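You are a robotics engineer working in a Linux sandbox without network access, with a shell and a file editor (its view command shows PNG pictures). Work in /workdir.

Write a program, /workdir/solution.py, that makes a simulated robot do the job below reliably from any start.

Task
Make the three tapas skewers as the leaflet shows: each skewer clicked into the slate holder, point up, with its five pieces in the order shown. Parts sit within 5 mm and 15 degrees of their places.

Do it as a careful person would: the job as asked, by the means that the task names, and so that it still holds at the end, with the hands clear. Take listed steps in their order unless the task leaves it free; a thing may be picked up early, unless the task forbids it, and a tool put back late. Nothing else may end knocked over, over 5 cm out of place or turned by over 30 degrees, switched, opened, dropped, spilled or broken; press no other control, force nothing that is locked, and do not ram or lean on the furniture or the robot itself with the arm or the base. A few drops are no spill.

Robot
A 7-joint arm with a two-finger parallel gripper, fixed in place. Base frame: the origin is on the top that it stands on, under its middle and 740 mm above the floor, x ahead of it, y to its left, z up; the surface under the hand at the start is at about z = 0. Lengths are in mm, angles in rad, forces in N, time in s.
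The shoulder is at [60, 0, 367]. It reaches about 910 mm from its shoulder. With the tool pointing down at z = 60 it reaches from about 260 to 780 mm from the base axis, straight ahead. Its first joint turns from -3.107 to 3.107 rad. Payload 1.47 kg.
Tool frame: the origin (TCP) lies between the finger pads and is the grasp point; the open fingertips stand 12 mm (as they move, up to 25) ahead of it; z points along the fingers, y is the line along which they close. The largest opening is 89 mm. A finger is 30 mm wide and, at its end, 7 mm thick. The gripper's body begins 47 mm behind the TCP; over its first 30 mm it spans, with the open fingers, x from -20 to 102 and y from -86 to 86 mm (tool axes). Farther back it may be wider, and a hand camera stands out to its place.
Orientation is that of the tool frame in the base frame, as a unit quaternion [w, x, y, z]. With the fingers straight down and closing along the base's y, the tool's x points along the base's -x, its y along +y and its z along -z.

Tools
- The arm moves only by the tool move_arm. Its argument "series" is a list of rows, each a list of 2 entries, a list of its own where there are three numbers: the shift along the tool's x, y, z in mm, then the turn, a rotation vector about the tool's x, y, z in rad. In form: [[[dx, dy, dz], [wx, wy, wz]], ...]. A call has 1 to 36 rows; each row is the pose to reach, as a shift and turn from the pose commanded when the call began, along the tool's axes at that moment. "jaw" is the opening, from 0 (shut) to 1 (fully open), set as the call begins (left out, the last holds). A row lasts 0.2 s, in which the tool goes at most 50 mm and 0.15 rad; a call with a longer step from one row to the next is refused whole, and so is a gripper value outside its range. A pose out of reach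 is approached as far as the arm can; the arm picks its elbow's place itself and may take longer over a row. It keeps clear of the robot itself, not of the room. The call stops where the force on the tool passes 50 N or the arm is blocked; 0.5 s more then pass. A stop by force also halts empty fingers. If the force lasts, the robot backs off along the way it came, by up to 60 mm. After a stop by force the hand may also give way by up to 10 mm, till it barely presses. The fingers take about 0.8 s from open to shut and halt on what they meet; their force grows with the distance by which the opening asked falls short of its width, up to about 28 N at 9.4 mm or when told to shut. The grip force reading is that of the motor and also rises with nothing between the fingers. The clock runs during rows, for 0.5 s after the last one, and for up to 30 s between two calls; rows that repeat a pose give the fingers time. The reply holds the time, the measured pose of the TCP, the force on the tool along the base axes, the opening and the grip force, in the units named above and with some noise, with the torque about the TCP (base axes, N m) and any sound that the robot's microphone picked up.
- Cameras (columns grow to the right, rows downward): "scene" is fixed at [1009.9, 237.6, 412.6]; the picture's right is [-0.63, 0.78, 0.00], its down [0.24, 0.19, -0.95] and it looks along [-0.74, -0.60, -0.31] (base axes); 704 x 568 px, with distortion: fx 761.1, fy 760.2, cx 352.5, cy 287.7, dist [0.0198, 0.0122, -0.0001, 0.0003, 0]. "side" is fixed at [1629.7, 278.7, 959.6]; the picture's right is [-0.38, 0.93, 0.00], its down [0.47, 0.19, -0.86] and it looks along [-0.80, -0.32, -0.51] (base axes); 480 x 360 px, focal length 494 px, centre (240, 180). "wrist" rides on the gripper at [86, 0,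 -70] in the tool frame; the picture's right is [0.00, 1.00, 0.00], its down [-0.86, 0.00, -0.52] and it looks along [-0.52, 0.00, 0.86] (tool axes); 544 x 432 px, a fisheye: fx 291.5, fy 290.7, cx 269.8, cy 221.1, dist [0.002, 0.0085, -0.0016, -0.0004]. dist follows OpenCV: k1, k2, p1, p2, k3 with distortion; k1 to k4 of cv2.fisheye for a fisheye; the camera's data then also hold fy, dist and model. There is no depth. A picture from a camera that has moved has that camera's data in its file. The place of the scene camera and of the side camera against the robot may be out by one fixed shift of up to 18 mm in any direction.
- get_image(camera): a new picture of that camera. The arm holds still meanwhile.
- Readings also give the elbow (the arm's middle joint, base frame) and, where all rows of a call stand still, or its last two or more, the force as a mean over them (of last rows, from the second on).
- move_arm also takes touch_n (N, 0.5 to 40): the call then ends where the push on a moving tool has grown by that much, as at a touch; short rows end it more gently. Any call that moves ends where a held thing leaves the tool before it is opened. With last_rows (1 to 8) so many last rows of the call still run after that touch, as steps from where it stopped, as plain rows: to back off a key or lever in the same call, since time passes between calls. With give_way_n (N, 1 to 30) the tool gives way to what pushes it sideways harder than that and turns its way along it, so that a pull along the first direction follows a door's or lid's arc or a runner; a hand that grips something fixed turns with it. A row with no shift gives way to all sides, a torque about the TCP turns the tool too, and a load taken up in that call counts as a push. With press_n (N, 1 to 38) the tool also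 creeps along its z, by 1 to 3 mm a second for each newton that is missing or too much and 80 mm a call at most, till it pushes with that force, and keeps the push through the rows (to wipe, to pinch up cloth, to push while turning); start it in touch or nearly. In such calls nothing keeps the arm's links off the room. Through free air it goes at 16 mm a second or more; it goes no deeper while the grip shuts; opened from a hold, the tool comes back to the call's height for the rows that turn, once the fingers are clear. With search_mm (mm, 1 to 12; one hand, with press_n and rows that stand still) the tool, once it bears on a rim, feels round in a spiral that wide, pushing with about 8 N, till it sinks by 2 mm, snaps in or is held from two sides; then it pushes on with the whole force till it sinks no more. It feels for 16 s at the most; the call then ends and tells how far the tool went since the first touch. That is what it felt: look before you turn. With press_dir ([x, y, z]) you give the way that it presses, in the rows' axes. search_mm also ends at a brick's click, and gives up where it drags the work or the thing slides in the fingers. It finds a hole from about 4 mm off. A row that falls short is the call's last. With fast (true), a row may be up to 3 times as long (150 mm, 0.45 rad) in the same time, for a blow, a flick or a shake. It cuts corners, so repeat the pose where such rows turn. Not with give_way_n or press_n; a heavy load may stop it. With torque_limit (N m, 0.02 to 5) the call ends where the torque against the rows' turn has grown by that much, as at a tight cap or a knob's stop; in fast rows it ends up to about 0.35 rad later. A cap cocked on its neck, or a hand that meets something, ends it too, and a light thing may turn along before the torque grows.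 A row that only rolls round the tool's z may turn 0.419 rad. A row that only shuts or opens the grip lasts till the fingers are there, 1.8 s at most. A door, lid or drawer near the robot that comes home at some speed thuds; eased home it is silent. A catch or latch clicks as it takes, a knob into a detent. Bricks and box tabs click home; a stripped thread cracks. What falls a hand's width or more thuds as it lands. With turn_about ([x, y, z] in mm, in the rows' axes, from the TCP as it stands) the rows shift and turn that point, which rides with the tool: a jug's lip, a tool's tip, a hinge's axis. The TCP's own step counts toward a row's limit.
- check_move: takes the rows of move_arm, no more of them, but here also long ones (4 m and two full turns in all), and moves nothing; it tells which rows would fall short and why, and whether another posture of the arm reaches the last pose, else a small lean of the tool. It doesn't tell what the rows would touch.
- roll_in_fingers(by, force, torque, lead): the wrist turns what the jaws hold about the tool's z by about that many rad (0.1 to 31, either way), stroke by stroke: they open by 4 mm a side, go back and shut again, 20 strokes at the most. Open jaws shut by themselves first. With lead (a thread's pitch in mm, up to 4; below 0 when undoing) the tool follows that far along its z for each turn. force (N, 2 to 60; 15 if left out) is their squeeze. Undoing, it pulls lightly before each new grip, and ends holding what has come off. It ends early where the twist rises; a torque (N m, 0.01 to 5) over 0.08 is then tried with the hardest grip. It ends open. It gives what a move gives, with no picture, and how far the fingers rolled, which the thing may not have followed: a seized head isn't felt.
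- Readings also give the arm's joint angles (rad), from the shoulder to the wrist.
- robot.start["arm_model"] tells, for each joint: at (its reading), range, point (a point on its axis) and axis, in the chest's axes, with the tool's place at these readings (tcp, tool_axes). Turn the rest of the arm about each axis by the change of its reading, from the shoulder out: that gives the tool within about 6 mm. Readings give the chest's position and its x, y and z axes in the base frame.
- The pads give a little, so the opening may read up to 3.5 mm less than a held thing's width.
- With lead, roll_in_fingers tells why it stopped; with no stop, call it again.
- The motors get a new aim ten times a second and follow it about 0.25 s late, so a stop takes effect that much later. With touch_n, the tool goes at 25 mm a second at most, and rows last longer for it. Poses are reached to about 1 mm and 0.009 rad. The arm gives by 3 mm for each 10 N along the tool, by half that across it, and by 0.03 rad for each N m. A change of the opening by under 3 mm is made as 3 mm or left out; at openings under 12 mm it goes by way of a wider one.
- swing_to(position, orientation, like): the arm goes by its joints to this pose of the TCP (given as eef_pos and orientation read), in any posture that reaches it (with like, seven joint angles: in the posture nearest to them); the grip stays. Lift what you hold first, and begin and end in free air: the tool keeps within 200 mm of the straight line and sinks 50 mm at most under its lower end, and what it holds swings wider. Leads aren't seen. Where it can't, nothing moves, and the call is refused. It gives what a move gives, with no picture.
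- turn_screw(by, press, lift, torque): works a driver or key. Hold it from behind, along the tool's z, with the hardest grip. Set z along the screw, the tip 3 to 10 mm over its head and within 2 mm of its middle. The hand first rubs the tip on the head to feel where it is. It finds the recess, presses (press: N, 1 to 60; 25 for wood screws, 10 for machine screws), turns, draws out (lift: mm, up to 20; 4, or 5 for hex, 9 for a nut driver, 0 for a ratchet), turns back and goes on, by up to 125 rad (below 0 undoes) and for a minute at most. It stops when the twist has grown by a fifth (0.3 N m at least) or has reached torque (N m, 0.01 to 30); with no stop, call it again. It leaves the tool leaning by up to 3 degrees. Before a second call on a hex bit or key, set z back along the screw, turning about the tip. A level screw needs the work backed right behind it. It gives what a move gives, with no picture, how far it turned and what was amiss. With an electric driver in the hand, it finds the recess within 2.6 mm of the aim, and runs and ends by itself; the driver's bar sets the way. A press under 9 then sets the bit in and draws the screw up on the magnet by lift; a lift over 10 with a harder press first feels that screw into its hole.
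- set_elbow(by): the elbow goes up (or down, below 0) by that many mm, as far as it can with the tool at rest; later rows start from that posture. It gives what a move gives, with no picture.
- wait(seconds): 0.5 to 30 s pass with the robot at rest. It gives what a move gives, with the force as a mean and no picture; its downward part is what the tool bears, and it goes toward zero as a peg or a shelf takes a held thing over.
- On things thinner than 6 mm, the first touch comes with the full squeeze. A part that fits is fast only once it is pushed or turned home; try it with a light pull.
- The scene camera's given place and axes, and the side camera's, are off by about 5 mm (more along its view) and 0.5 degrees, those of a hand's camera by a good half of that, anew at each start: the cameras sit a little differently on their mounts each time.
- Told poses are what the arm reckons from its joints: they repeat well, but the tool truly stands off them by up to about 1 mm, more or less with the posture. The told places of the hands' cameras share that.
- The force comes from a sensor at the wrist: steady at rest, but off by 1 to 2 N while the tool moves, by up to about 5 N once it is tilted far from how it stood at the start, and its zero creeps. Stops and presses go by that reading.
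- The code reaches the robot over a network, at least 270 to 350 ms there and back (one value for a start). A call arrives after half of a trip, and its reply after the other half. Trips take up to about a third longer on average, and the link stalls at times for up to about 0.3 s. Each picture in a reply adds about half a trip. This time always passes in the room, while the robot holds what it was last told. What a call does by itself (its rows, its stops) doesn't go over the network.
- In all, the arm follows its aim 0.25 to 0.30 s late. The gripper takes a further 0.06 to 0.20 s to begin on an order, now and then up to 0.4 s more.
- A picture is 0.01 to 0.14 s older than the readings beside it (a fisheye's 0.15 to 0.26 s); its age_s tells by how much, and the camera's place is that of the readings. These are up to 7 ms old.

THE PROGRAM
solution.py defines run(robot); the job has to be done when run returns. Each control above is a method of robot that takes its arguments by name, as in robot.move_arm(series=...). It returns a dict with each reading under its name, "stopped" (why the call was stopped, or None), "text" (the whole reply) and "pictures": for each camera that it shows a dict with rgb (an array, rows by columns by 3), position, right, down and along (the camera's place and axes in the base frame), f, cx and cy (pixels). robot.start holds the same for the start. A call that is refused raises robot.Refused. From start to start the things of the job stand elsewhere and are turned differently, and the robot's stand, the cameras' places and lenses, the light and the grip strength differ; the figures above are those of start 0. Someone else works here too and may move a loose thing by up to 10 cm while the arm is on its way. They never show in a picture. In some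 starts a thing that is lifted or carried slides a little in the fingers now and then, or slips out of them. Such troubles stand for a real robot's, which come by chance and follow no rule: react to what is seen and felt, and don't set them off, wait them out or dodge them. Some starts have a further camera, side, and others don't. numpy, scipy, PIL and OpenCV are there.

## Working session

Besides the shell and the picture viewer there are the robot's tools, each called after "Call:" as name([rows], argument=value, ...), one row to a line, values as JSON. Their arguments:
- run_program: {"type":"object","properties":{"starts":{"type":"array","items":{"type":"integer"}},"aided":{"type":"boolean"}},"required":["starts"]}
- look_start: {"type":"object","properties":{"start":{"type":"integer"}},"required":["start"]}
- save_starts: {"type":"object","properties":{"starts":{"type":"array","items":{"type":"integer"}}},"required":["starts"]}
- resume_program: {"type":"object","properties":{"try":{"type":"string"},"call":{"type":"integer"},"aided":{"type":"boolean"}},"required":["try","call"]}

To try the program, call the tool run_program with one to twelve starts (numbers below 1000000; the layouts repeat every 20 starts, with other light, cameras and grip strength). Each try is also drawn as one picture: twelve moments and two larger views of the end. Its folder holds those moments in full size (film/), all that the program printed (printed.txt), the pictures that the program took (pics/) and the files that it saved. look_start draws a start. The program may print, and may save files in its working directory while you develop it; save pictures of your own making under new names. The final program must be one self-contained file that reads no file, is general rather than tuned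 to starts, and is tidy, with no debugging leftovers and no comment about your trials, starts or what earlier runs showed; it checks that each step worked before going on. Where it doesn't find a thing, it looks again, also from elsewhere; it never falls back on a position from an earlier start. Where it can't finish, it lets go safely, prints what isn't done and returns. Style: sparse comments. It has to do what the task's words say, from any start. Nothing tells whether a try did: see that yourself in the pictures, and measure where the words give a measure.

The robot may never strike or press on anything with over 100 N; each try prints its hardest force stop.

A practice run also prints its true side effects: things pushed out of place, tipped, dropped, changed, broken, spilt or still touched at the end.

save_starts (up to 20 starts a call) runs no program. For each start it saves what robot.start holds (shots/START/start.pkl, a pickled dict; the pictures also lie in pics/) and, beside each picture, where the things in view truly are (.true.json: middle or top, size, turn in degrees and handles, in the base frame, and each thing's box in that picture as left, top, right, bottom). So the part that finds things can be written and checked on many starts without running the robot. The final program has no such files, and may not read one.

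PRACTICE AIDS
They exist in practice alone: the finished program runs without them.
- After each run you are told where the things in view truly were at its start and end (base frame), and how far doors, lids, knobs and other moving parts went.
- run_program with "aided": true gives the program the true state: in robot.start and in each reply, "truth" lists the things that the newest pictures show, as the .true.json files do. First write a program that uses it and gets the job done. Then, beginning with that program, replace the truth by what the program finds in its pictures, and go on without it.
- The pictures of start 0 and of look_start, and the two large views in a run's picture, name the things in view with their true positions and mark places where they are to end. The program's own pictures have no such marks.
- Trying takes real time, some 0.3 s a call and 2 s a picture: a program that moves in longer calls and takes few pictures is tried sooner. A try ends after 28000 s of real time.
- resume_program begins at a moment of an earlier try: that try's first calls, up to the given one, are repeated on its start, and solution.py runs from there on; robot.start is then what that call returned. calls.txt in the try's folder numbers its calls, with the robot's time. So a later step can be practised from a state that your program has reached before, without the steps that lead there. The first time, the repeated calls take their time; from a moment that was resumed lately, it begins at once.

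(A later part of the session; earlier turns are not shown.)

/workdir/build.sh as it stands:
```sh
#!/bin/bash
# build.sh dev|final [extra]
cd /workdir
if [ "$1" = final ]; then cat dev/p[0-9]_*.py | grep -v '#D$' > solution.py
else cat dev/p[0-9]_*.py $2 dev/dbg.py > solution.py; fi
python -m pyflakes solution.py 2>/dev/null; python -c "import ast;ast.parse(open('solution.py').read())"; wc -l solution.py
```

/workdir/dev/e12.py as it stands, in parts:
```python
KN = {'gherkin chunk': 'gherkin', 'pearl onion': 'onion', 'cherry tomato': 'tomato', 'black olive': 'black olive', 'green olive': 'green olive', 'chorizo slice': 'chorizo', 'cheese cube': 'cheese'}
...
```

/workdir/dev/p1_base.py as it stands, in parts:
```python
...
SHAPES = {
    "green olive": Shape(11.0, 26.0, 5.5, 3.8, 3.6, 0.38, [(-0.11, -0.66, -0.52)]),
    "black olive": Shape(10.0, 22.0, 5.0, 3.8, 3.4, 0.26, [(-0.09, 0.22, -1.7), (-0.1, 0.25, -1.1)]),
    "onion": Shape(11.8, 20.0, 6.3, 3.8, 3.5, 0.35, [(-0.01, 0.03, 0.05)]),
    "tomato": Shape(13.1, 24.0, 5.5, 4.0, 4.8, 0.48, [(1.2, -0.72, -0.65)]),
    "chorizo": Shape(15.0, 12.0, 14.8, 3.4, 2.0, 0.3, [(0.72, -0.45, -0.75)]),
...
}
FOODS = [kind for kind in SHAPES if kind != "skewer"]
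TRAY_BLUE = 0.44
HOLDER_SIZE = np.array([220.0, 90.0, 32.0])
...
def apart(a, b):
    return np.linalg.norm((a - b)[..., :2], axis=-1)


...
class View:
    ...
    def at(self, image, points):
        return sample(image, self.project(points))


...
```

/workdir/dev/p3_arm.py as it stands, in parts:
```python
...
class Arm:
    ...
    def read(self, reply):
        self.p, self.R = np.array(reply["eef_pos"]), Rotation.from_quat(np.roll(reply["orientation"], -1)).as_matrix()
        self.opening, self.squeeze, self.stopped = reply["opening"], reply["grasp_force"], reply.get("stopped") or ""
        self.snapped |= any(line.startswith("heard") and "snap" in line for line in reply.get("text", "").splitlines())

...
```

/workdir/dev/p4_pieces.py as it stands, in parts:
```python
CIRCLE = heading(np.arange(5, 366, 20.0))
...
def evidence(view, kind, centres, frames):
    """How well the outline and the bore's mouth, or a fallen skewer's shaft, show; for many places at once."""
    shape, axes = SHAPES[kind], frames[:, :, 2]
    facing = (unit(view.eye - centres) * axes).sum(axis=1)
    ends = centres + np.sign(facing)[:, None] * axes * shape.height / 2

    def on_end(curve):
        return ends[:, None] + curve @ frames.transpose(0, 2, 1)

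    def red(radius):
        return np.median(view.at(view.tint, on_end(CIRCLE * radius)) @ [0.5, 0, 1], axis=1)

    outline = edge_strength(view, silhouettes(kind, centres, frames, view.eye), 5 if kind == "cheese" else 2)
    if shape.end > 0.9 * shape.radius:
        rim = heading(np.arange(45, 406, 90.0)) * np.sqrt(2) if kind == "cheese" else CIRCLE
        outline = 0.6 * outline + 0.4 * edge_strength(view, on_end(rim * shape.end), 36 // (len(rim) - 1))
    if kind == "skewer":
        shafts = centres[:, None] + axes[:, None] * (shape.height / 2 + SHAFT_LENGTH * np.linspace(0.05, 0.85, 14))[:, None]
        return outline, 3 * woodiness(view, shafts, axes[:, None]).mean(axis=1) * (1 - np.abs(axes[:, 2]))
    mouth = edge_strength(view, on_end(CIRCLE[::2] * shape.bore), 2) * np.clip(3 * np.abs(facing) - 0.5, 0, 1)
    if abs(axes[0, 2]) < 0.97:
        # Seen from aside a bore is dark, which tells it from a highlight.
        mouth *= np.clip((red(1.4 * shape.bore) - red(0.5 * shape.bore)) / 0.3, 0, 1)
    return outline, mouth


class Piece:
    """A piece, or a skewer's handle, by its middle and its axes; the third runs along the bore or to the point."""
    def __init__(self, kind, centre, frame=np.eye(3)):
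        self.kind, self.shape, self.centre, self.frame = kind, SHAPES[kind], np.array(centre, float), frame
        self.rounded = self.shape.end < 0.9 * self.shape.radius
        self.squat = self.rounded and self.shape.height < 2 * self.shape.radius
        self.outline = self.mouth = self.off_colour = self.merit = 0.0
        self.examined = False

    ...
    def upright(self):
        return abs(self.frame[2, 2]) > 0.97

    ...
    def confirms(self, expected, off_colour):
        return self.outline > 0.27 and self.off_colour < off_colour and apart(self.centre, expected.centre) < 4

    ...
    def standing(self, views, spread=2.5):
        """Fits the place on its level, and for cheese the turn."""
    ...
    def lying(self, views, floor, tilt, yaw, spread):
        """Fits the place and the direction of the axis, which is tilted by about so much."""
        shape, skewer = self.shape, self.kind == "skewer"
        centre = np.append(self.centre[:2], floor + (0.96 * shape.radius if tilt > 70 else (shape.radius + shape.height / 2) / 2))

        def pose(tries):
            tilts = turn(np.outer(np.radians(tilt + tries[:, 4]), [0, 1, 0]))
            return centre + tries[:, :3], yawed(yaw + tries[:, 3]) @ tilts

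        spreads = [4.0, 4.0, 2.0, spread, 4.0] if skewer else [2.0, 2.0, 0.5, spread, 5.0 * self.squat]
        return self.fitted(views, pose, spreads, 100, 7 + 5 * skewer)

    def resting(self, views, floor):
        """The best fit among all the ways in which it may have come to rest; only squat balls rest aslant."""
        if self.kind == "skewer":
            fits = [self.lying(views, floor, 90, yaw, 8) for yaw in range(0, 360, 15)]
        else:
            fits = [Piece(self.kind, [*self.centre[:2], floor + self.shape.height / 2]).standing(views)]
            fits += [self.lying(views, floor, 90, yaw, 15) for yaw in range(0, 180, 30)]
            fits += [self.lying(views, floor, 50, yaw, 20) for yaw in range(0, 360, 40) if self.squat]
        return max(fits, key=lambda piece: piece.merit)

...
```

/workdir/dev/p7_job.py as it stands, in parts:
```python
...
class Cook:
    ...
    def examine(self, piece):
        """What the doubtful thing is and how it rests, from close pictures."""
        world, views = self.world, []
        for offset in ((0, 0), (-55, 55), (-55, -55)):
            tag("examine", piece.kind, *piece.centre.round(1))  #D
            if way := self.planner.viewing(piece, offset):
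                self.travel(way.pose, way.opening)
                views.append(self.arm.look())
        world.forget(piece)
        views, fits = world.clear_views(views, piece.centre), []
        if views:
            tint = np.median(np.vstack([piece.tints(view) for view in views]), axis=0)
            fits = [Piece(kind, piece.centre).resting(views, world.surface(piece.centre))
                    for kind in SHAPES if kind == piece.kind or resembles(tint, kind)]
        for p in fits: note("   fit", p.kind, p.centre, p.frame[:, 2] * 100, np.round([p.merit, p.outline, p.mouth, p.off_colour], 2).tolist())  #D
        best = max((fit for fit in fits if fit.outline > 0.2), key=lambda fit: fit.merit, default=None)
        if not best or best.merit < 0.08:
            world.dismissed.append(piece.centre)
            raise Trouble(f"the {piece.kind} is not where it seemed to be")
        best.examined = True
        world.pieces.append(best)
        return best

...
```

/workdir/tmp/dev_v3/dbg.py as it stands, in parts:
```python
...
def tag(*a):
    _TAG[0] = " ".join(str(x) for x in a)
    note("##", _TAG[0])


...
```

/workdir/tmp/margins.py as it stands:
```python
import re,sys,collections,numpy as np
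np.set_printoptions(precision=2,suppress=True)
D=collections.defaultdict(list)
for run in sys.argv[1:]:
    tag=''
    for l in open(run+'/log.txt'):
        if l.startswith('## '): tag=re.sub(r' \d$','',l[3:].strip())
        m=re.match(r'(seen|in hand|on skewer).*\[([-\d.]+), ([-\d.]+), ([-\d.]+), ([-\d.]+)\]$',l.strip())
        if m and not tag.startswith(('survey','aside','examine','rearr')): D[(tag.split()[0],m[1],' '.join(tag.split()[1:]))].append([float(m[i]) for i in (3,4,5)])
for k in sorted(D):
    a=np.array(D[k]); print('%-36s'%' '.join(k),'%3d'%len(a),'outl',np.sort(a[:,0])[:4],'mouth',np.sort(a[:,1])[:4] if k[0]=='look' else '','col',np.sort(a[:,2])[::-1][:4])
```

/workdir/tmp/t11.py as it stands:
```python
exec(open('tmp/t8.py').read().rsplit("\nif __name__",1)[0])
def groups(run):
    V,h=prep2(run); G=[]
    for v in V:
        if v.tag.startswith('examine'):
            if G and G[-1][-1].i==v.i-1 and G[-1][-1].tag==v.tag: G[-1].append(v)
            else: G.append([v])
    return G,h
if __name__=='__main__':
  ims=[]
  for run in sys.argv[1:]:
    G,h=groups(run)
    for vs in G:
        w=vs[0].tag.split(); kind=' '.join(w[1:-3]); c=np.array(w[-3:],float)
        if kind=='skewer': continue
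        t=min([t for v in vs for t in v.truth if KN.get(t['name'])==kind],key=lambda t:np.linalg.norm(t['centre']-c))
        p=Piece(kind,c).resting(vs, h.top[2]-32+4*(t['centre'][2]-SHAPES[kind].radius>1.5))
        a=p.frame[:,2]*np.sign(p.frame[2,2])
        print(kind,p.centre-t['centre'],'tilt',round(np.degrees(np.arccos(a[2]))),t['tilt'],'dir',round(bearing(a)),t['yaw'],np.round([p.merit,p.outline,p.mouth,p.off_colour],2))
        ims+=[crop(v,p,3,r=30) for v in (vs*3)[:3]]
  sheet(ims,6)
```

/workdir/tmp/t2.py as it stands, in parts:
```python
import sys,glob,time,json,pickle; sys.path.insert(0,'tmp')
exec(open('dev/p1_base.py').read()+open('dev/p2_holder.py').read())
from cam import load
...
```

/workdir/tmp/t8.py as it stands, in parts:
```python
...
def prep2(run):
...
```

```bash
cd /workdir && cp -r dev tmp/dev_v4 && cat tmp/t8.py | head -60; ls runs | tail -12; time python tmp/t11.py 027_start4 027_start9 025_start3
```

```text
exec(open('tmp/t3.py').read().split("if __name__")[0])
def prep2(run):
    V=runviews(run); S=[v for v in V if v.tag.startswith('survey')]
    for v in V:
        d=find_dots(v)
        if d is not None: break
    m,h=calibrate(S,Holder.from_dots(d))
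    g=np.array([h.place(x,y,-32) for x in range(-90,91,10) for y in (70,80,90,100)])
    c=np.concatenate([v.at(v.rgb,g)[v.at(v.free,g)>0.99] for v in S]); w=np.median(c,0)
    for v in V: v.remount(m); v.white=w
    return V,h
def crop(v,p,S=4,r=36,gain=1.5):
    im=cv2.resize(np.clip(v.rgb[:,:,::-1]*gain,0,255).astype(np.uint8),None,fx=S,fy=S,interpolation=cv2.INTER_CUBIC); draw(im,v,p,S=S)
    a=p.frame[:,2]*np.sign(p.frame[:,2]@(v.eye-p.centre))
    o=v.project(p.centre+a*p.shape.height/2+CIRCLE@p.frame.T*p.shape.bore); cv2.polylines(im,[((o+0.5)*S*16-8).astype(np.int32)],False,(0,255,255),1,cv2.LINE_AA,4)
    c=(v.project(p.centre)*S).astype(int); im=cv2.copyMakeBorder(im,r*S,r*S,r*S,r*S,0)
    return im[c[1]:c[1]+2*r*S,c[0]:c[0]+2*r*S]
def sheet(ims,cols):
    while len(ims)%cols: ims.append(ims[0]*0)
    cv2.imwrite('tmp/a.png',np.vstack([np.hstack(ims[i:i+cols]) for i in range(0,len(ims),cols)]))
if __name__=='__main__':
    V,h=prep2(sys.argv[1]); G={}
    for v in V:
        if v.tag.startswith('examine'): G.setdefault(v.tag,[]).append(v)
    ims=[]
    for tg,vs in G.items():
        w=tg.split(); kind=' '.join(w[1:-3]); c=np.array(w[-3:],float); t=min(vs[0].truth,key=lambda t:np.linalg.norm(t['centre']-c))
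        t0=time.time(); p=Piece(kind,c+[1.5,-1.5,0]).resting(vs, 4 if c[2]-SHAPES[kind].radius>1.5 else 0)
        a=p.frame[:,2]*np.sign(p.frame[2,2])
        print(kind,p.centre-c,'tilt',round(np.degrees(np.arccos(a[2]))),t['tilt'],'dir',round(bearing(a)),t['yaw'],np.round([p.merit,p.outline,p.mouth,p.off_colour],2),round(time.time()-t0,1))
        ims+=[crop(v,p,3) for v in vs[:3]]
    sheet(ims,9)
022_start8
023_start1
023_start5
023_start6
024_start5
024_start6
025_start3
025_start9
026_start1
026_start8
027_start4
027_start9
tomato [-0.82 -0.3   0.39] tilt 0 90 dir 0 68.0 [0.68 0.73 0.26 1.11]
tomato [0.17 0.19 0.39] tilt 0 71 dir 0 72.0 [0.72 0.73 0.27 0.91]
tomato [ 0.2   0.06 -0.61] tilt 45 48 dir 4 79.0 [0.78 0.74 0.5  1.12]
gherkin [-0.    0.1  -0.21] tilt 90 90 dir 98 7.0 [0.41 0.52 0.05 1.09]
green olive [ 0.28 -0.77  0.89] tilt 90 90 dir 22 111.0 [0.57 0.67 0.07 1.03]
black olive [-0.11  0.39  1.31] tilt 90 104 dir 154 59.0 [0.36 0.5  0.02 1.23]
cheese [-0.1   0.88  0.96] tilt 90 90 dir 79 154.0 [0.49 0.57 0.04 0.79]
onion [0.03 0.91 1.71] tilt 47 48 dir -60 87.0 [0.62 0.56 0.43 0.75]
green olive [0.02 0.2  0.93] tilt 90 95 dir 86 163.0 [0.57 0.67 0.08 1.02]
black olive [-0.15  0.2  -0.54] tilt 90 90 dir 91 -179.0 [0.33 0.46 0.   1.07]
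black olive [0.05 0.5  0.85] tilt 90 90 dir 93 -179.0 [0.36 0.49 0.07 1.3 ]
black olive [0.21 0.8  0.71] tilt 90 90 dir 82 171.0 [0.42 0.52 0.08 1.11]
black olive [0.37 0.92 0.18] tilt 90 90 dir 37 129.0 [0.43 0.52 0.07 0.94]
black olive [0.1  0.16 0.36] tilt 90 90 dir 80 169.0 [0.42 0.52 0.07 1.06]
black olive [0.14 0.81 0.77] tilt 90 76 dir 37 134.0 [0.39 0.48 0.05 0.9 ]
real	0m13.132s
user	0m12.112s
sys	0m0.896s
```

View /workdir/tmp/a.png

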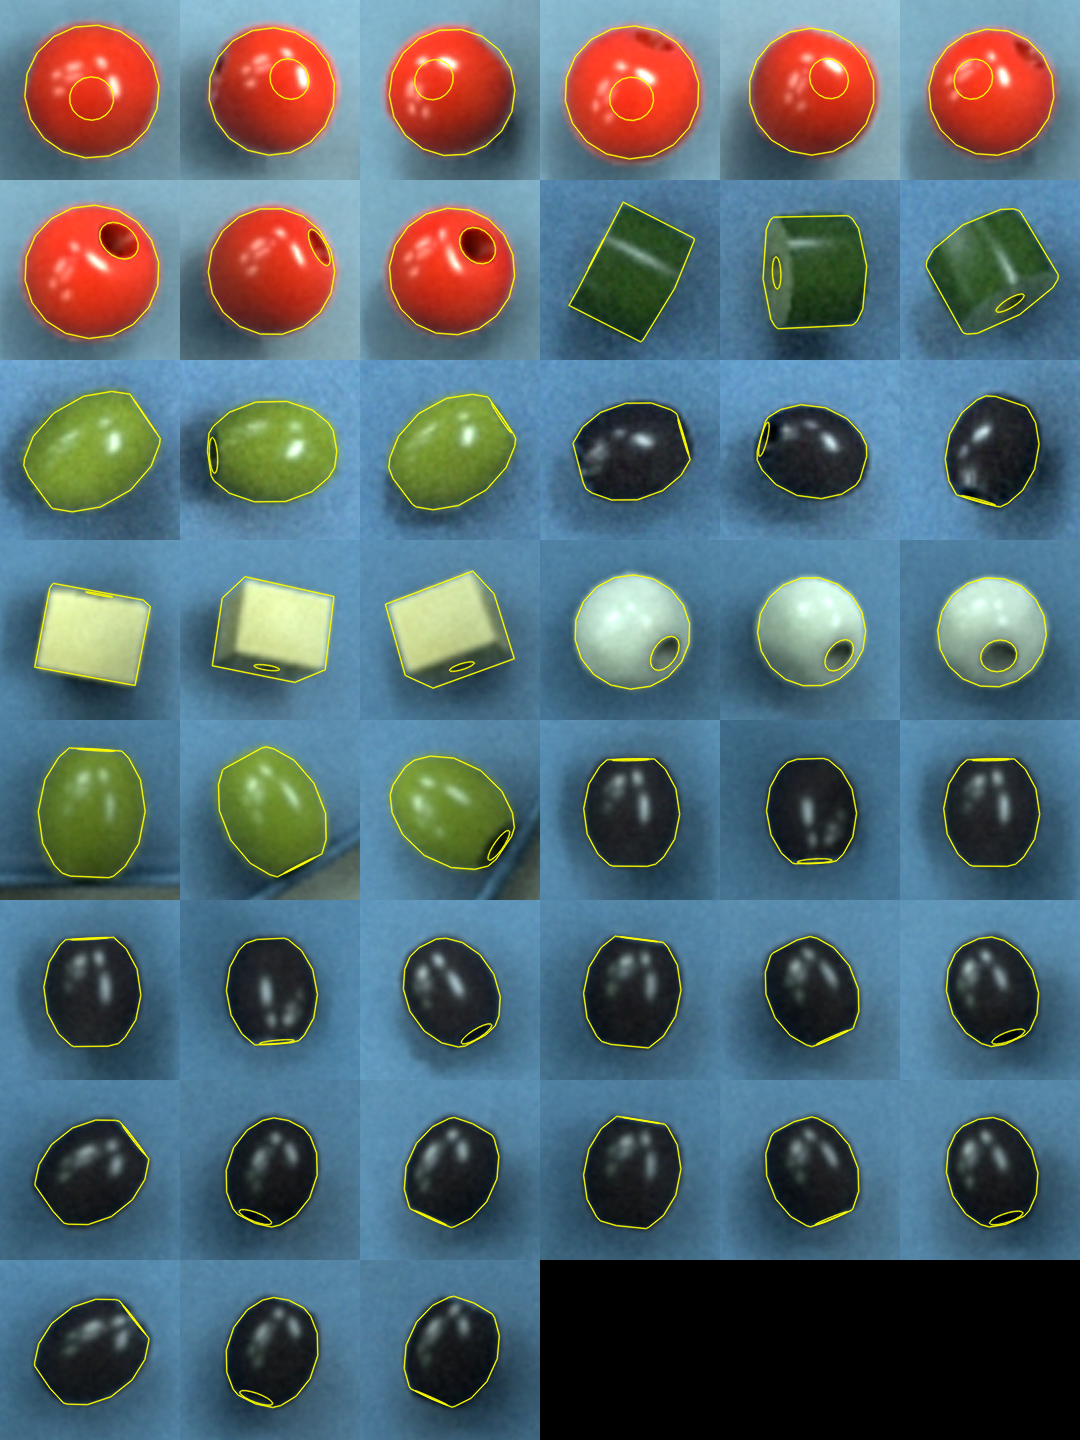

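```bash
cd /workdir && python - <<'E'
import re
p='dev/p4_pieces.py'; s=open(p).read()
s=s.replace('''            fits = [Piece(self.kind, [*self.centre[:2], floor + self.shape.height / 2]).standing(views)]
            fits += [self.lying''','''            upright = Piece(self.kind, [*self.centre[:2], floor + self.shape.height / 2]).standing(views)
            fits = [upright] if not self.squat or upright.mouth > 0.8 * self.shape.mouth else []
            fits += [self.lying''')
s=s.replace("return self.outline > 0.27 and self.off_colour","return self.outline > 0.2 and self.off_colour")
open(p,'w').write(s)
p='dev/p7_job.py'; s=open(p).read()
s=s.replace("((0, 0), (-55, 55), (-55, -55))","((0, 0), (-70, 95), (-125, 0), (-70, -95))")
open(p,'w').write(s)
E
python tmp/t11.py 027_start4 | head -4; cat dev/e12.py; python tmp/margins.py runs/02[2-7]_* 2>&1 | tail -40
```

```text
tomato [-0.88  0.38  0.6 ] tilt 79 90 dir 149 68.0 [0.63 0.73 0.08 1.11]
tomato [ 0.04 -0.45  0.57] tilt 64 71 dir 22 72.0 [0.66 0.74 0.09 0.96]
tomato [ 0.2   0.06 -0.61] tilt 45 48 dir 4 79.0 [0.78 0.74 0.5  1.12]


KN = {'gherkin chunk': 'gherkin', 'pearl onion': 'onion', 'cherry tomato': 'tomato', 'black olive': 'black olive', 'green olive': 'green olive', 'chorizo slice': 'chorizo', 'cheese cube': 'cheese'}
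_job = run


def run(robot):
    cook = Cook(robot)
    arm, world = cook.arm, cook.world
    cook.survey()
    rng = np.random.default_rng(int(arm.white[0] * 10))
    kinds = ["skewer"] + list(rng.permutation(["green olive", "black olive", "onion", "tomato", "gherkin", "cheese"])[:4])
    for kind in kinds:
        try:
            cook.fetch(str(kind), np.zeros(3))
            cook.lift()
            pose, thing = cook.planner.putting(cook.held, LEAN if kind == "skewer" else -12)
            side = rng.choice([-1, 1])
            point = pose.point + [*rng.uniform(-15, 15, 2), 0]
            cook.travel(Pose(point + UP * (8 if kind == "skewer" else 22), pose.azimuth, 38 + 18 * side if kind == "skewer" else -12))
            cook.release()
            world.pieces.append(thing)
        except cook.mishaps as t:
            print(kind, t)
            if cook.holds():
                cook.set_down()
            cook.survey()
    arm.rise(330)
    robot.wait(seconds=2)
    arm.look()
    for t in _TRUTH["now"]:
        if t["name"] in KN and t["tilt"] > 5:
            note("FALLEN", t["name"], t["centre"], t["tilt"], t["yaw"])
    tag("JOB")
    cook.survey()
    try:
        cook.work()
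    except Trouble as trouble:
        print("Given up:", trouble)
    cook.finish()
between seen black olive              19 outl [0.26 0.3  0.31 0.31] mouth  col [1.72 1.47 1.4  1.4 ]
between seen cheese                   12 outl [0.6  0.61 0.61 0.62] mouth  col [2.72 2.48 2.25 2.06]
between seen chorizo                  26 outl [0.65 0.65 0.66 0.66] mouth  col [1.98 1.79 1.58 1.57]
between seen gherkin                  19 outl [0.07 0.39 0.4  0.43] mouth  col [4.96 2.68 2.64 2.4 ]
between seen green olive              27 outl [0.34 0.37 0.39 0.41] mouth  col [2.53 2.5  2.13 2.12]
between seen onion                    17 outl [0.47 0.49 0.49 0.5 ] mouth  col [2.03 1.05 0.65 0.61]
between seen tomato                   22 outl [0.57 0.58 0.66 0.66] mouth  col [2.6  2.55 2.04 1.99]
check on skewer black olive           10 outl [0.4  0.4  0.42 0.42] mouth  col [1.89 1.86 1.82 1.74]
check on skewer cheese                10 outl [0.6  0.61 0.63 0.63] mouth  col [0.72 0.72 0.65 0.61]
check on skewer chorizo               10 outl [0.59 0.6  0.6  0.6 ] mouth  col [0.91 0.78 0.76 0.73]
check on skewer gherkin               10 outl [0.56 0.57 0.57 0.57] mouth  col [0.51 0.51 0.5  0.48]
check on skewer green olive           15 outl [0.49 0.5  0.5  0.51] mouth  col [1.31 1.3  1.3  1.26]
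check on skewer onion                 10 outl [0.52 0.55 0.55 0.56] mouth  col [1.03 0.85 0.81 0.76]
check on skewer tomato                10 outl [0.66 0.66 0.66 0.67] mouth  col [1.12 1.07 1.07 0.93]
hover in hand black olive             10 outl [0.39 0.41 0.43 0.45] mouth  col [2.65 2.43 2.32 2.31]
hover in hand cheese                  10 outl [0.41 0.41 0.42 0.42] mouth  col [2.83 2.61 2.58 2.54]
hover in hand chorizo                 11 outl [0.61 0.62 0.62 0.63] mouth  col [2.97 2.96 2.74 2.66]
hover in hand gherkin                 10 outl [0.44 0.45 0.46 0.47] mouth  col [2.72 2.58 2.43 2.42]
hover in hand green olive             15 outl [0.42 0.44 0.44 0.46] mouth  col [2.46 2.33 2.32 2.08]
hover in hand onion                   10 outl [0.27 0.3  0.33 0.33] mouth  col [2.55 2.42 2.38 2.35]
hover in hand tomato                  10 outl [0.6  0.61 0.61 0.61] mouth  col [3.19 2.98 2.9  2.87]
look seen black olive                 28 outl [0.39 0.41 0.41 0.41] mouth [0.12 0.12 0.13 0.14] col [1.38 1.32 1.3  1.15]
look seen cheese                      13 outl [0.44 0.63 0.64 0.65] mouth [0.03 0.57 0.59 0.6 ] col [0.86 0.82 0.75 0.67]
look seen chorizo                     26 outl [0.7  0.7  0.7  0.71] mouth [0.41 0.43 0.44 0.44] col [1.78 1.69 1.65 1.62]
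look seen gherkin                     19 outl [0.44 0.45 0.46 0.46] mouth [0.46 0.47 0.48 0.48] col [1.36 1.1  1.03 0.84]
look seen green olive                 30 outl [0.48 0.49 0.5  0.52] mouth [0.15 0.16 0.2  0.45] col [1.5  1.35 1.32 1.31]
look seen onion                       21 outl [0.03 0.04 0.04 0.51] mouth [0.02 0.04 0.06 0.12] col [9.84 9.83 9.5  0.99]
look seen skewer                      20 outl [0.42 0.56 0.56 0.56] mouth [0. 0. 0. 0.] col [1.58 1.4  1.3  1.25]
look seen tomato                      26 outl [0.11 0.69 0.69 0.7 ] mouth [0.02 0.28 0.31 0.32] col [9.15 1.55 1.4  1.25]
seated seen                           15 outl [0.48 0.49 0.49 0.5 ] mouth  col [1.39 1.35 1.27 1.21]
```

```bash
cd /workdir && sed -i 's/kinds = \["skewer"\] + .*/kinds = ["tomato", "onion", "tomato", "black olive", "onion"]/' dev/e12.py && ./build.sh dev dev/e12.py
```

```text
1504 solution.py
```

Call:
run_program(starts=[11,12], aided=true)

```text
start 11: the program ran to its end; ended at 1218 s after 566 calls; force stops 0; side effects: none; picture: runs/028_start11/film.png
truly, at the start (base frame, mm): slate skewer holder middle [225.0, -280.0, 16.0], turned 180.0 degrees; gherkin chunk middle [61.0, -343.0, 12.0], turned -44.0 degrees; pearl onion middle [421.0, -172.0, 14.0], turned 180.0 degrees; cherry tomato middle [149.0, -396.0, 12.0], turned -21.0 degrees; black olive middle [423.0, -235.0, 15.0], turned 180.0 degrees; green olive middle [208.0, -408.0, 13.0], turned 73.0 degrees; chorizo slice middle [27.0, -245.0, 10.0], turned 180.0 degrees; cheese cube middle [21.0, -180.0, 12.0], turned 180.0 degrees; green olive middle [495.0, -300.0, 17.0], turned -163.0 degrees; cheese cube middle [-47.0, -180.0, 12.0], turned -163.0 degrees; cherry tomato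 middle [-40.0, -380.0, 16.0], turned -163.0 degrees; chorizo slice middle [-41.0, -245.0, 10.0], turned -163.0 degrees; pearl onion middle [489.0, -172.0, 14.0], turned -163.0 degrees; gherkin chunk middle [-39.0, -315.0, 12.0], turned -163.0 degrees; green olive middle [559.0, -300.0, 17.0], turned -146.0 degrees; black olive middle [497.0, -235.0, 15.0], turned -163.0 degrees
truly, at the end (base frame, mm): slate skewer holder middle [225.0, -280.0, 16.0], turned -180.0 degrees; gherkin chunk middle [294.0, -280.0, 62.0], turned 22.0 degrees; pearl onion middle [154.0, -280.0, 76.0], turned 15.0 degrees; cherry tomato middle [295.0, -280.0, 102.0], turned 103.0 degrees; black olive middle [155.0, -280.0, 139.0], turned 14.0 degrees; green olive middle [294.0, -280.0, 149.0], turned -163.0 degrees; chorizo slice middle [225.0, -280.0, 60.0], turned -111.0 degrees; cheese cube middle [224.0, -279.0, 74.0], turned -180.0 degrees; green olive middle [224.0, -279.0, 95.0], turned -158.0 degrees; cheese cube middle [224.0, -280.0, 116.0], turned 0.0 degrees; cherry tomato middle [224.0, -279.0, 136.0], turned -3.0 degrees; chorizo slice middle [155.0, -280.0, 60.0], turned -82.0 degrees; pearl onion middle [294.0, -280.0, 80.0], turned -167.0 degrees; gherkin chunk middle [155.0, -280.0, 94.0], turned -94.0 degrees; green olive middle [155.0, -280.0, 115.0], turned -153.0 degrees; black olive middle [294.0, -280.0, 125.0], turned -157.0 degrees
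onion the onion is gone from its place
Mishap: the held thing left the tool
Mishap: the cheese has slipped

start 12: the program ran to its end; ended at 1195 s after 566 calls; force stops 0; side effects: none; picture: runs/028_start12/film.png
truly, at the start (base frame, mm): slate skewer holder middle [275.0, -280.0, 16.0], turned 180.0 degrees; gherkin chunk middle [118.0, -318.0, 12.0], turned 8.0 degrees; pearl onion middle [471.0, -172.0, 14.0], turned 180.0 degrees; cherry tomato middle [103.0, -371.0, 16.0], turned 75.0 degrees; black olive middle [473.0, -235.0, 15.0], turned 180.0 degrees; green olive middle [230.0, -403.0, 13.0], turned 116.0 degrees; chorizo slice middle [77.0, -245.0, 10.0], turned 180.0 degrees; cheese cube middle [71.0, -180.0, 12.0], turned 180.0 degrees; green olive middle [545.0, -300.0, 17.0], turned -163.0 degrees; cheese cube middle [3.0, -180.0, 12.0], turned -163.0 degrees; cherry tomato middle [10.0, -380.0, 16.0], turned -163.0 degrees; chorizo slice middle [9.0, -245.0, 10.0], turned -163.0 degrees; pearl onion middle [539.0, -172.0, 14.0], turned -163.0 degrees; gherkin chunk middle [11.0, -315.0, 12.0], turned -163.0 degrees; green olive middle [609.0, -300.0, 17.0], turned -146.0 degrees; black olive middle [547.0, -235.0, 15.0], turned -163.0 degrees
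truly, at the end (base frame, mm): slate skewer holder middle [275.0, -280.0, 16.0], turned -180.0 degrees; gherkin chunk middle [204.0, -280.0, 94.0], turned 87.0 degrees; pearl onion middle [344.0, -280.0, 80.0], turned -29.0 degrees; cherry tomato middle [344.0, -280.0, 102.0], turned -118.0 degrees; black olive middle [344.0, -279.0, 125.0], turned 23.0 degrees; green olive middle [344.0, -279.0, 149.0], turned -134.0 degrees; chorizo slice middle [275.0, -281.0, 60.0], turned -113.0 degrees; cheese cube middle [274.0, -280.0, 74.0], turned 180.0 degrees; green olive middle [274.0, -279.0, 95.0], turned -157.0 degrees; cheese cube middle [275.0, -281.0, 116.0], turned -180.0 degrees; cherry tomato middle [275.0, -279.0, 136.0], turned -152.0 degrees; chorizo slice middle [205.0, -281.0, 60.0], turned -94.0 degrees; pearl onion middle [205.0, -280.0, 76.0], turned 68.0 degrees; gherkin chunk middle [345.0, -281.0, 62.0], turned -112.0 degrees; green olive middle [204.0, -280.0, 115.0], turned -136.0 degrees; black olive middle [204.0, -280.0, 139.0], turned -157.0 degrees
Mishap: the tomato does not pass the point
```

```bash
cd /workdir && for r in 028_start11 028_start12; do echo == $r; grep -n -E "FALLEN|MISHAP|JOB|## examine|## rearrange|   fit|## aside" runs/$r/log.txt | awk '!s[$0]++' | cut -c1-150 | awk -F: '{k=$2} k!=p{print} {p=k}'; done
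```

```text
== 028_start11
163:FALLEN pearl onion [430.0, -255.0, 15.0] 71 112.0
164:FALLEN cherry tomato [-136.0, -376.0, 16.0] 71 -111.0
165:FALLEN black olive [445.0, -226.0, 14.0] 90 110.0
166:FALLEN cherry tomato [444.0, -311.0, 16.0] 90 -96.0
167:## JOB
440:## examine onion 428.9 -256.2 14.4
456:   fit green olive [ 429.  -256.5   17.4] [  0.   0. 100.] [-0.01, 0.44, 0.17, 4.26]
457:   fit black olive [ 429.8 -254.9   16.1] [-76.3  64.7   0. ] [-0.05, 0.44, 0.0, 4.02]
458:   fit onion [ 429.1 -256.    16. ] [-91.4 -25.3 -31.9] [0.48, 0.53, 0.09, 0.72]
459:   fit gherkin [ 429.  -256.1   12.4] [  0.   0. 100.] [0.05, 0.44, 0.07, 3.44]
460:   fit cheese [ 427.9 -255.9   12.4] [  0.   0. 100.] [-0.03, 0.3, 0.08, 3.03]
461:   fit skewer [ 428.5 -246.8   16.1] [ 22.4 -97.3   6.2] [-0.31, 0.21, 0.22, 5.04]
462:## rearrange onion 105 52 52 10.4
469:## aside onion [ 475.7 -165.4   16. ] 80 52
474:## examine onion 475.7 -165.4 16.0
490:   fit green olive [ 475.8 -165.3   17.4] [  0.   0. 100.] [0.02, 0.47, 0.15, 4.21]
491:   fit black olive [ 475.9 -163.4   16.4] [-98.6  16.4   0. ] [-0.02, 0.46, 0.03, 4.08]
492:   fit onion [ 475.5 -164.9   16. ] [ 99.5 -10.1  -0. ] [0.47, 0.53, 0.04, 0.68]
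493:   fit gherkin [ 476.  -164.9   12.4] [  0.   0. 100.] [0.07, 0.44, 0.09, 3.4]
494:   fit cheese [ 475.5 -164.2   12.4] [  0.   0. 100.] [-0.04, 0.32, 0.06, 3.2]
495:## rearrange onion -6 -12 65 8.2
502:## aside onion [ 475.7 -165.4   14.4] -100 65
540:## examine tomato 444.3 -311.1 16.4
556:   fit tomato [ 443.4 -310.7   15.8] [ 96.5 -20.4 -16.5] [0.64, 0.73, 0.11, 1.1]
557:   fit chorizo [ 443.6 -311.5   10.4] [  0.   0. 100.] [0.21, 0.53, 0.24, 3.34]
558:## rearrange tomato 78 38 38 13.8
565:## aside tomato [ 425.6 -288.1   17.4] 140 38
576:## examine tomato -136.8 -376.6 16.4
592:   fit tomato [-136.  -376.    15.5] [ 52.1 -79.5  30.9] [0.64, 0.73, 0.15, 1.22]
593:   fit chorizo [-136.3 -375.8   10.4] [  0.   0. 100.] [0.14, 0.54, 0.17, 3.79]
594:## rearrange tomato -57 -12 60 11.1
601:## aside tomato [-124.5 -361.2   16.4] 60 60
687:## examine black olive 445.0 -225.7 15.4
703:   fit black olive [ 444.3 -226.5   13.7] [-91.8 -39.6   0. ] [0.38, 0.49, 0.1, 1.22]
704:   fit onion [ 444.2 -226.8   13.1] [-28.6  87.6  38.8] [-0.06, 0.43, 0.08, 4.33]
705:   fit gherkin [ 444.7 -228.3   12.4] [  0.   0. 100.] [-0.18, 0.29, 0.14, 4.3]
706:## rearrange black olive 23 -12 65 8.8
713:## aside black olive [ 425.7 -214.4   15.4] -100 65
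767:MISHAP the held thing left the tool
768:## aside cheese [ 500.7 -189.9   12.4] 80 38
774:MISHAP the cheese has slipped
894:## examine tomato 424.4 -288.5 16.0
910:   fit tomato [ 424.7 -288.7   16.2] [ 62.8  77.  -11.2] [0.7, 0.74, 0.24, 1.02]
911:   fit chorizo [ 425.1 -287.5   10. ] [  0.   0. 100.] [0.18, 0.51, 0.22, 3.38]
912:## rearrange tomato -129 -12 65 2.4
920:## aside tomato [ 425.6 -287.8   16. ] -160 65
== 028_start12
116:## examine onion 475.3 -157.1 14.7
132:   fit green olive [ 475.8 -157.5   17.7] [  0.   0. 100.] [-0.06, 0.39, 0.19, 4.38]
133:   fit black olive [ 476.4 -156.    15.4] [ 72.8 -68.5   0. ] [-0.04, 0.45, 0.0, 4.09]
134:   fit onion [ 475.5 -157.    15.6] [81.  47.8 33.8] [0.49, 0.54, 0.1, 0.72]
135:   fit gherkin [ 475.1 -157.2   12.7] [  0.   0. 100.] [0.03, 0.43, 0.06, 3.45]
136:   fit cheese [ 474.4 -157.4   12.7] [  0.   0. 100.] [-0.07, 0.28, 0.08, 3.12]
137:## rearrange onion 31 0 65 0.3
144:## aside onion [ 475.4 -165.2   14.7] -100 65
171:FALLEN cherry tomato [476.0, -297.0, 16.0] 90 152.0
172:FALLEN black olive [481.0, -238.0, 14.0] 90 132.0
173:FALLEN cherry tomato [-77.0, -378.0, 17.0] 48 45.0
174:FALLEN pearl onion [-29.0, -390.0, 15.0] 71 92.0
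175:## JOB
444:## examine onion -28.9 -389.5 14.7
460:   fit green olive [ -29.5 -390.1   17.7] [  0.   0. 100.] [-0.02, 0.4, 0.18, 4.08]
461:   fit black olive [ -28.  -388.2   15.8] [-76.7  64.2   0. ] [-0.01, 0.41, 0.0, 3.56]
462:   fit onion [ -29.  -389.4   15.6] [-74.7 -58.6  31.4] [0.54, 0.51, 0.3, 0.62]
463:   fit gherkin [ -29.1 -389.5   12.7] [  0.   0. 100.] [0.05, 0.41, 0.11, 3.34]
464:   fit cheese [ -27.2 -387.9   10.9] [86.6 50.1  0. ] [-0.09, 0.28, 0.08, 3.33]
465:## rearrange onion 38 12 12 11.7
472:## aside onion [ 475.4 -164.8   16.3] 100 12
477:## examine onion 475.4 -164.8 16.3
493:   fit green olive [ 476.1 -165.3   17.7] [  0.   0. 100.] [-0.0, 0.44, 0.17, 4.2]
494:   fit black olive [ 476.9 -164.1   16.3] [-55.1  83.5   0. ] [-0.01, 0.45, 0.0, 3.78]
495:   fit onion [ 475.8 -165.    16.3] [-19.1  90.7 -37.6] [0.54, 0.54, 0.23, 0.67]
496:   fit gherkin [ 475.7 -165.    12.7] [  0.   0. 100.] [0.07, 0.45, 0.07, 3.42]
497:   fit cheese [ 475.1 -164.    12.8] [-54.4  83.9   0. ] [-0.07, 0.29, 0.05, 3.13]
498:## rearrange onion 102 52 -12 12.6
505:## aside onion [ 475.4 -164.8   14.7] 40 -12
541:## examine tomato 474.7 -296.7 16.7
557:   fit tomato [ 475.4 -296.5   16.5] [17.8 -6.7 98.2] [0.74, 0.74, 0.38, 1.04]
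558:   fit chorizo [ 477.  -295.5   10.7] [  0.   0. 100.] [0.2, 0.5, 0.27, 3.33]
580:MISHAP the tomato does not pass the point
581:## aside tomato [ 475.4 -164.8   16.7] 80 38
626:## examine tomato 476.3 -164.6 16.5
642:   fit tomato [ 475.6 -165.2   16.5] [ 54.5  83.1 -11.2] [0.7, 0.74, 0.26, 1.06]
643:   fit chorizo [ 475.7 -164.4   10.5] [  0.   0. 100.] [0.16, 0.52, 0.27, 3.8]
644:## rearrange tomato -123 -12 65 -0.5
652:## aside tomato [ 474.7 -164.9   16.5] -100 65
740:## examine black olive 482.1 -236.6 15.5
756:   fit black olive [ 480.6 -238.2   13.9] [76.7 64.2  0. ] [0.42, 0.51, 0.16, 1.21]
757:   fit onion [ 480.5 -238.2   13.1] [-51.6  43.3  73.9] [-0.1, 0.39, 0.25, 4.84]
758:   fit gherkin [ 482.5 -240.1   12.5] [  0.   0. 100.] [-0.17, 0.3, 0.16, 4.41]
759:## rearrange black olive 40 -12 65 9.1
766:## aside black olive [ 474.8 -189.4   15.5] -100 65
879:## examine tomato -76.5 -379.2 16.5
895:   fit tomato [ -76.4 -378.6   16.8] [ 32.8 -64.5  69. ] [0.77, 0.73, 0.49, 1.13]
896:   fit chorizo [ -76.6 -378.4   10.5] [  0.   0. 100.] [0.15, 0.52, 0.15, 3.43]
897:## rearrange tomato -63 -12 34 10.9
904:## aside tomato [ 474.8 -189.4   16.5] 100 34
```

View /workdir/runs/028_start12/film.png

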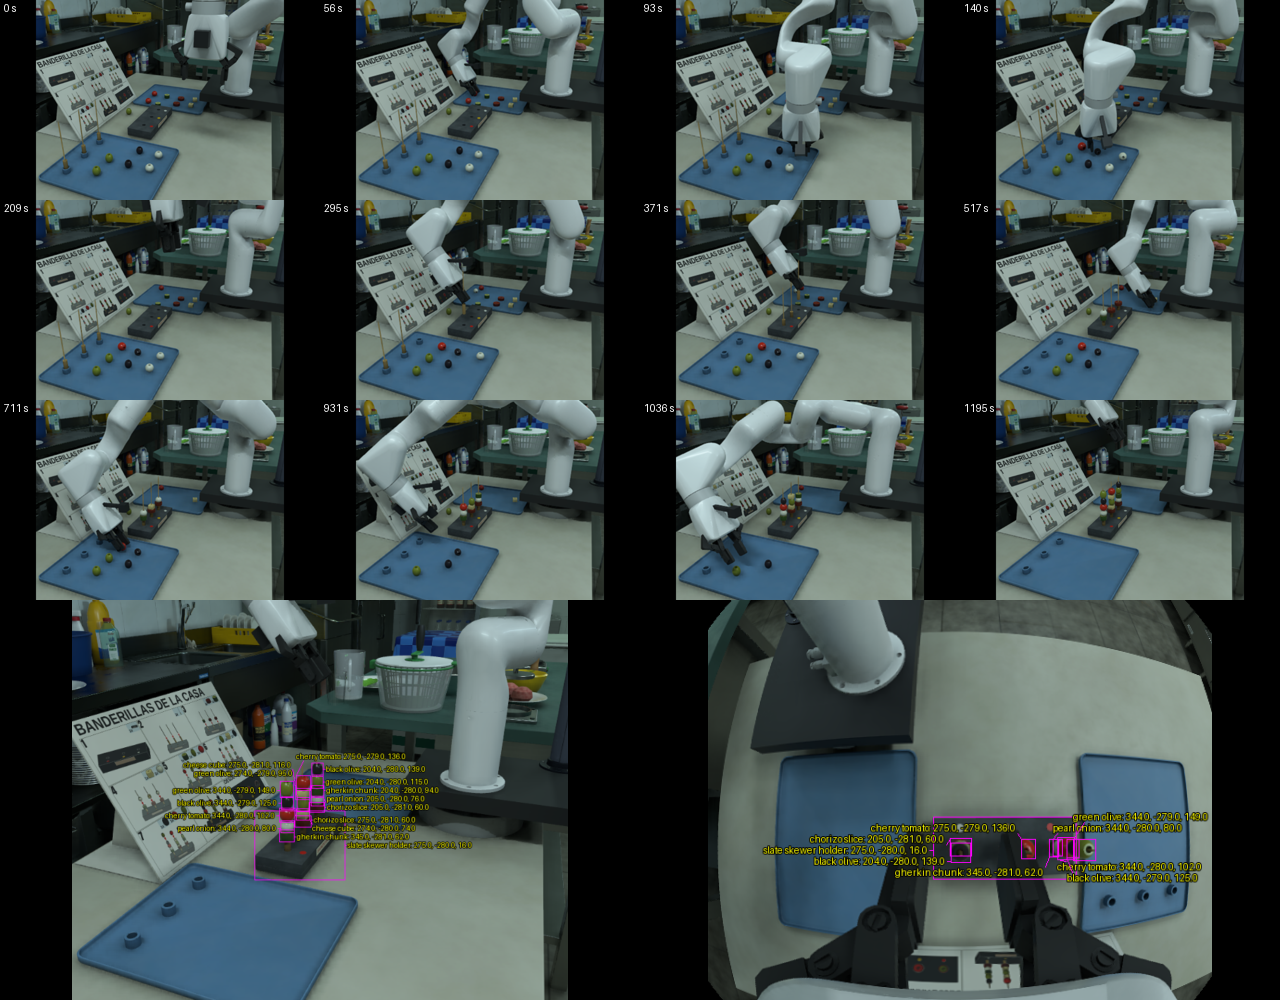

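```bash
cd /workdir && python - <<'E'
p='dev/p4_pieces.py'; s=open(p).read()
s=s.replace('''    if abs(axes[0, 2]) < 0.97:
        # Seen from aside a bore is dark, which tells it from a highlight.
''','''    if kind in BALLS:
        # A bore is dark, which tells it from a highlight.
''')
s=s.replace('''        self.squat = self.rounded and self.shape.height < 2 * self.shape.radius
''','')
s=s.replace("5.0 * self.squat]","5.0 * (self.kind in BALLS)]")
s=s.replace('''            upright = Piece(self.kind, [*self.centre[:2], floor + self.shape.height / 2]).standing(views)
            fits = [upright] if not self.squat or upright.mouth > 0.8 * self.shape.mouth else []
''','''            fits = [Piece(self.kind, [*self.centre[:2], floor + self.shape.height / 2]).standing(views)]
''')
s=s.replace("range(0, 360, 40) if self.squat]","range(0, 360, 40) if self.kind in BALLS]")
s=s.replace("only squat balls rest aslant","only balls rest aslant")
open(p,'w').write(s)
p='dev/p1_base.py'; s=open(p).read()
s=s.replace('''FOODS = [kind for kind in SHAPES if kind != "skewer"]
''','''FOODS, BALLS = [kind for kind in SHAPES if kind != "skewer"], ["onion", "tomato"]
''')
open(p,'w').write(s)
E
grep -n squat dev/p*.py; cat > tmp/t12.py <<'E'
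exec(open('tmp/t8.py').read().rsplit("\nif __name__",1)[0])
R={}
for run in sys.argv[1:]:
    V,h=prep2(run)
    for v in V:
        w=v.tag.split()
        if w[0] in('look','examine') and v.truth:
            for t in v.truth:
                k=KN.get(t['name'])
                if k in BALLS and apart(np.array(t['centre']),v.eye)<70 and t['centre'][2]<25 and v.at(v.free,np.array(t['centre'])+CIRCLE*12).min()>0.99:
                    c=np.array(t['centre'],float); up=t['tilt']<8 or t['tilt']>172
                    c[2]=SHAPES[k].height/2+4*(c[2]-(SHAPES[k].height/2 if up else SHAPES[k].radius)>1.5)
                    p=Piece(k,c).standing([v],1.5)
                    R.setdefault((k,'up' if up else 'lying','tray' if c[2]>SHAPES[k].height/2+1 else 'table'),[]).append(round(p.mouth,2))
for k,v in sorted(R.items()): v=sorted(v); print(k,len(v),v[:6],v[-6:])
E
python tmp/t12.py 028_start11 028_start12 027_start4 027_start9 025_start3 024_start5 024_start6 2>&1 | tail; python tmp/t11.py 028_start11 028_start12 027_start4 | grep -E "tomato|onion"
```

```text
('onion', 'lying', 'tray') 16 [np.float64(0.0), np.float64(0.0), np.float64(0.0), np.float64(0.0), np.float64(0.0), np.float64(0.0)] [np.float64(0.0), np.float64(0.0), np.float64(0.01), np.float64(0.01), np.float64(0.01), np.float64(0.01)]
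('onion', 'up', 'tray') 25 [np.float64(0.42), np.float64(0.44), np.float64(0.44), np.float64(0.45), np.float64(0.45), np.float64(0.45)] [np.float64(0.56), np.float64(0.58), np.float64(0.59), np.float64(0.59), np.float64(0.59), np.float64(0.63)]
('tomato', 'lying', 'tray') 35 [np.float64(0.0), np.float64(0.0), np.float64(0.0), np.float64(0.0), np.float64(0.0), np.float64(0.0)] [np.float64(0.03), np.float64(0.03), np.float64(0.04), np.float64(0.05), np.float64(0.06), np.float64(0.08)]
('tomato', 'up', 'table') 4 [np.float64(0.62), np.float64(0.65), np.float64(0.67), np.float64(0.67)] [np.float64(0.62), np.float64(0.65), np.float64(0.67), np.float64(0.67)]
('tomato', 'up', 'tray') 17 [np.float64(0.57), np.float64(0.57), np.float64(0.6), np.float64(0.62), np.float64(0.62), np.float64(0.63)] [np.float64(0.65), np.float64(0.65), np.float64(0.66), np.float64(0.68), np.float64(0.68), np.float64(0.68)]
onion [ 0.01 -0.89  1.09] tilt 73 71 dir 18 112.0 [0.48 0.53 0.09 0.72]
onion [-0.41 -0.64  1.14] tilt 90 90 dir -6 79.0 [0.47 0.53 0.04 0.68]
tomato [-0.62  0.27 -0.46] tilt 79 90 dir 167 -96.0 [0.64 0.73 0.11 1.15]
tomato [0.23 0.07 0.14] tilt 67 71 dir -54 -111.0 [0.64 0.73 0.16 1.21]
tomato [-0.52 -0.53  0.24] tilt 80 90 dir -130 -40.0 [0.69 0.74 0.24 1.03]
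onion [-0.16  0.08  0.91] tilt 70 71 dir 30 113.0 [0.49 0.54 0.1  0.7 ]
onion [-0.31  0.28  0.68] tilt 72 71 dir -142 92.0 [0.54 0.51 0.3  0.65]
onion [ 0.73 -0.38  1.3 ] tilt 68 71 dir -78 153.0 [0.54 0.54 0.23 0.68]
tomato [-0.74 -0.2   1.08] tilt 84 90 dir -123 152.0 [0.73 0.74 0.3  0.98]
tomato [-0.39 -0.67  0.44] tilt 84 90 dir -122 146.0 [0.7  0.74 0.26 1.08]
tomato [ 0.6  -0.48  0.37] tilt 46 48 dir -62 45.0 [0.77 0.73 0.47 1.09]
tomato [-0.88  0.38  0.6 ] tilt 79 90 dir 149 68.0 [0.63 0.73 0.08 1.11]
tomato [ 0.04 -0.45  0.57] tilt 64 71 dir 22 72.0 [0.66 0.74 0.09 0.96]
tomato [ 0.2   0.06 -0.61] tilt 45 48 dir 4 79.0 [0.78 0.74 0.5  1.12]
```

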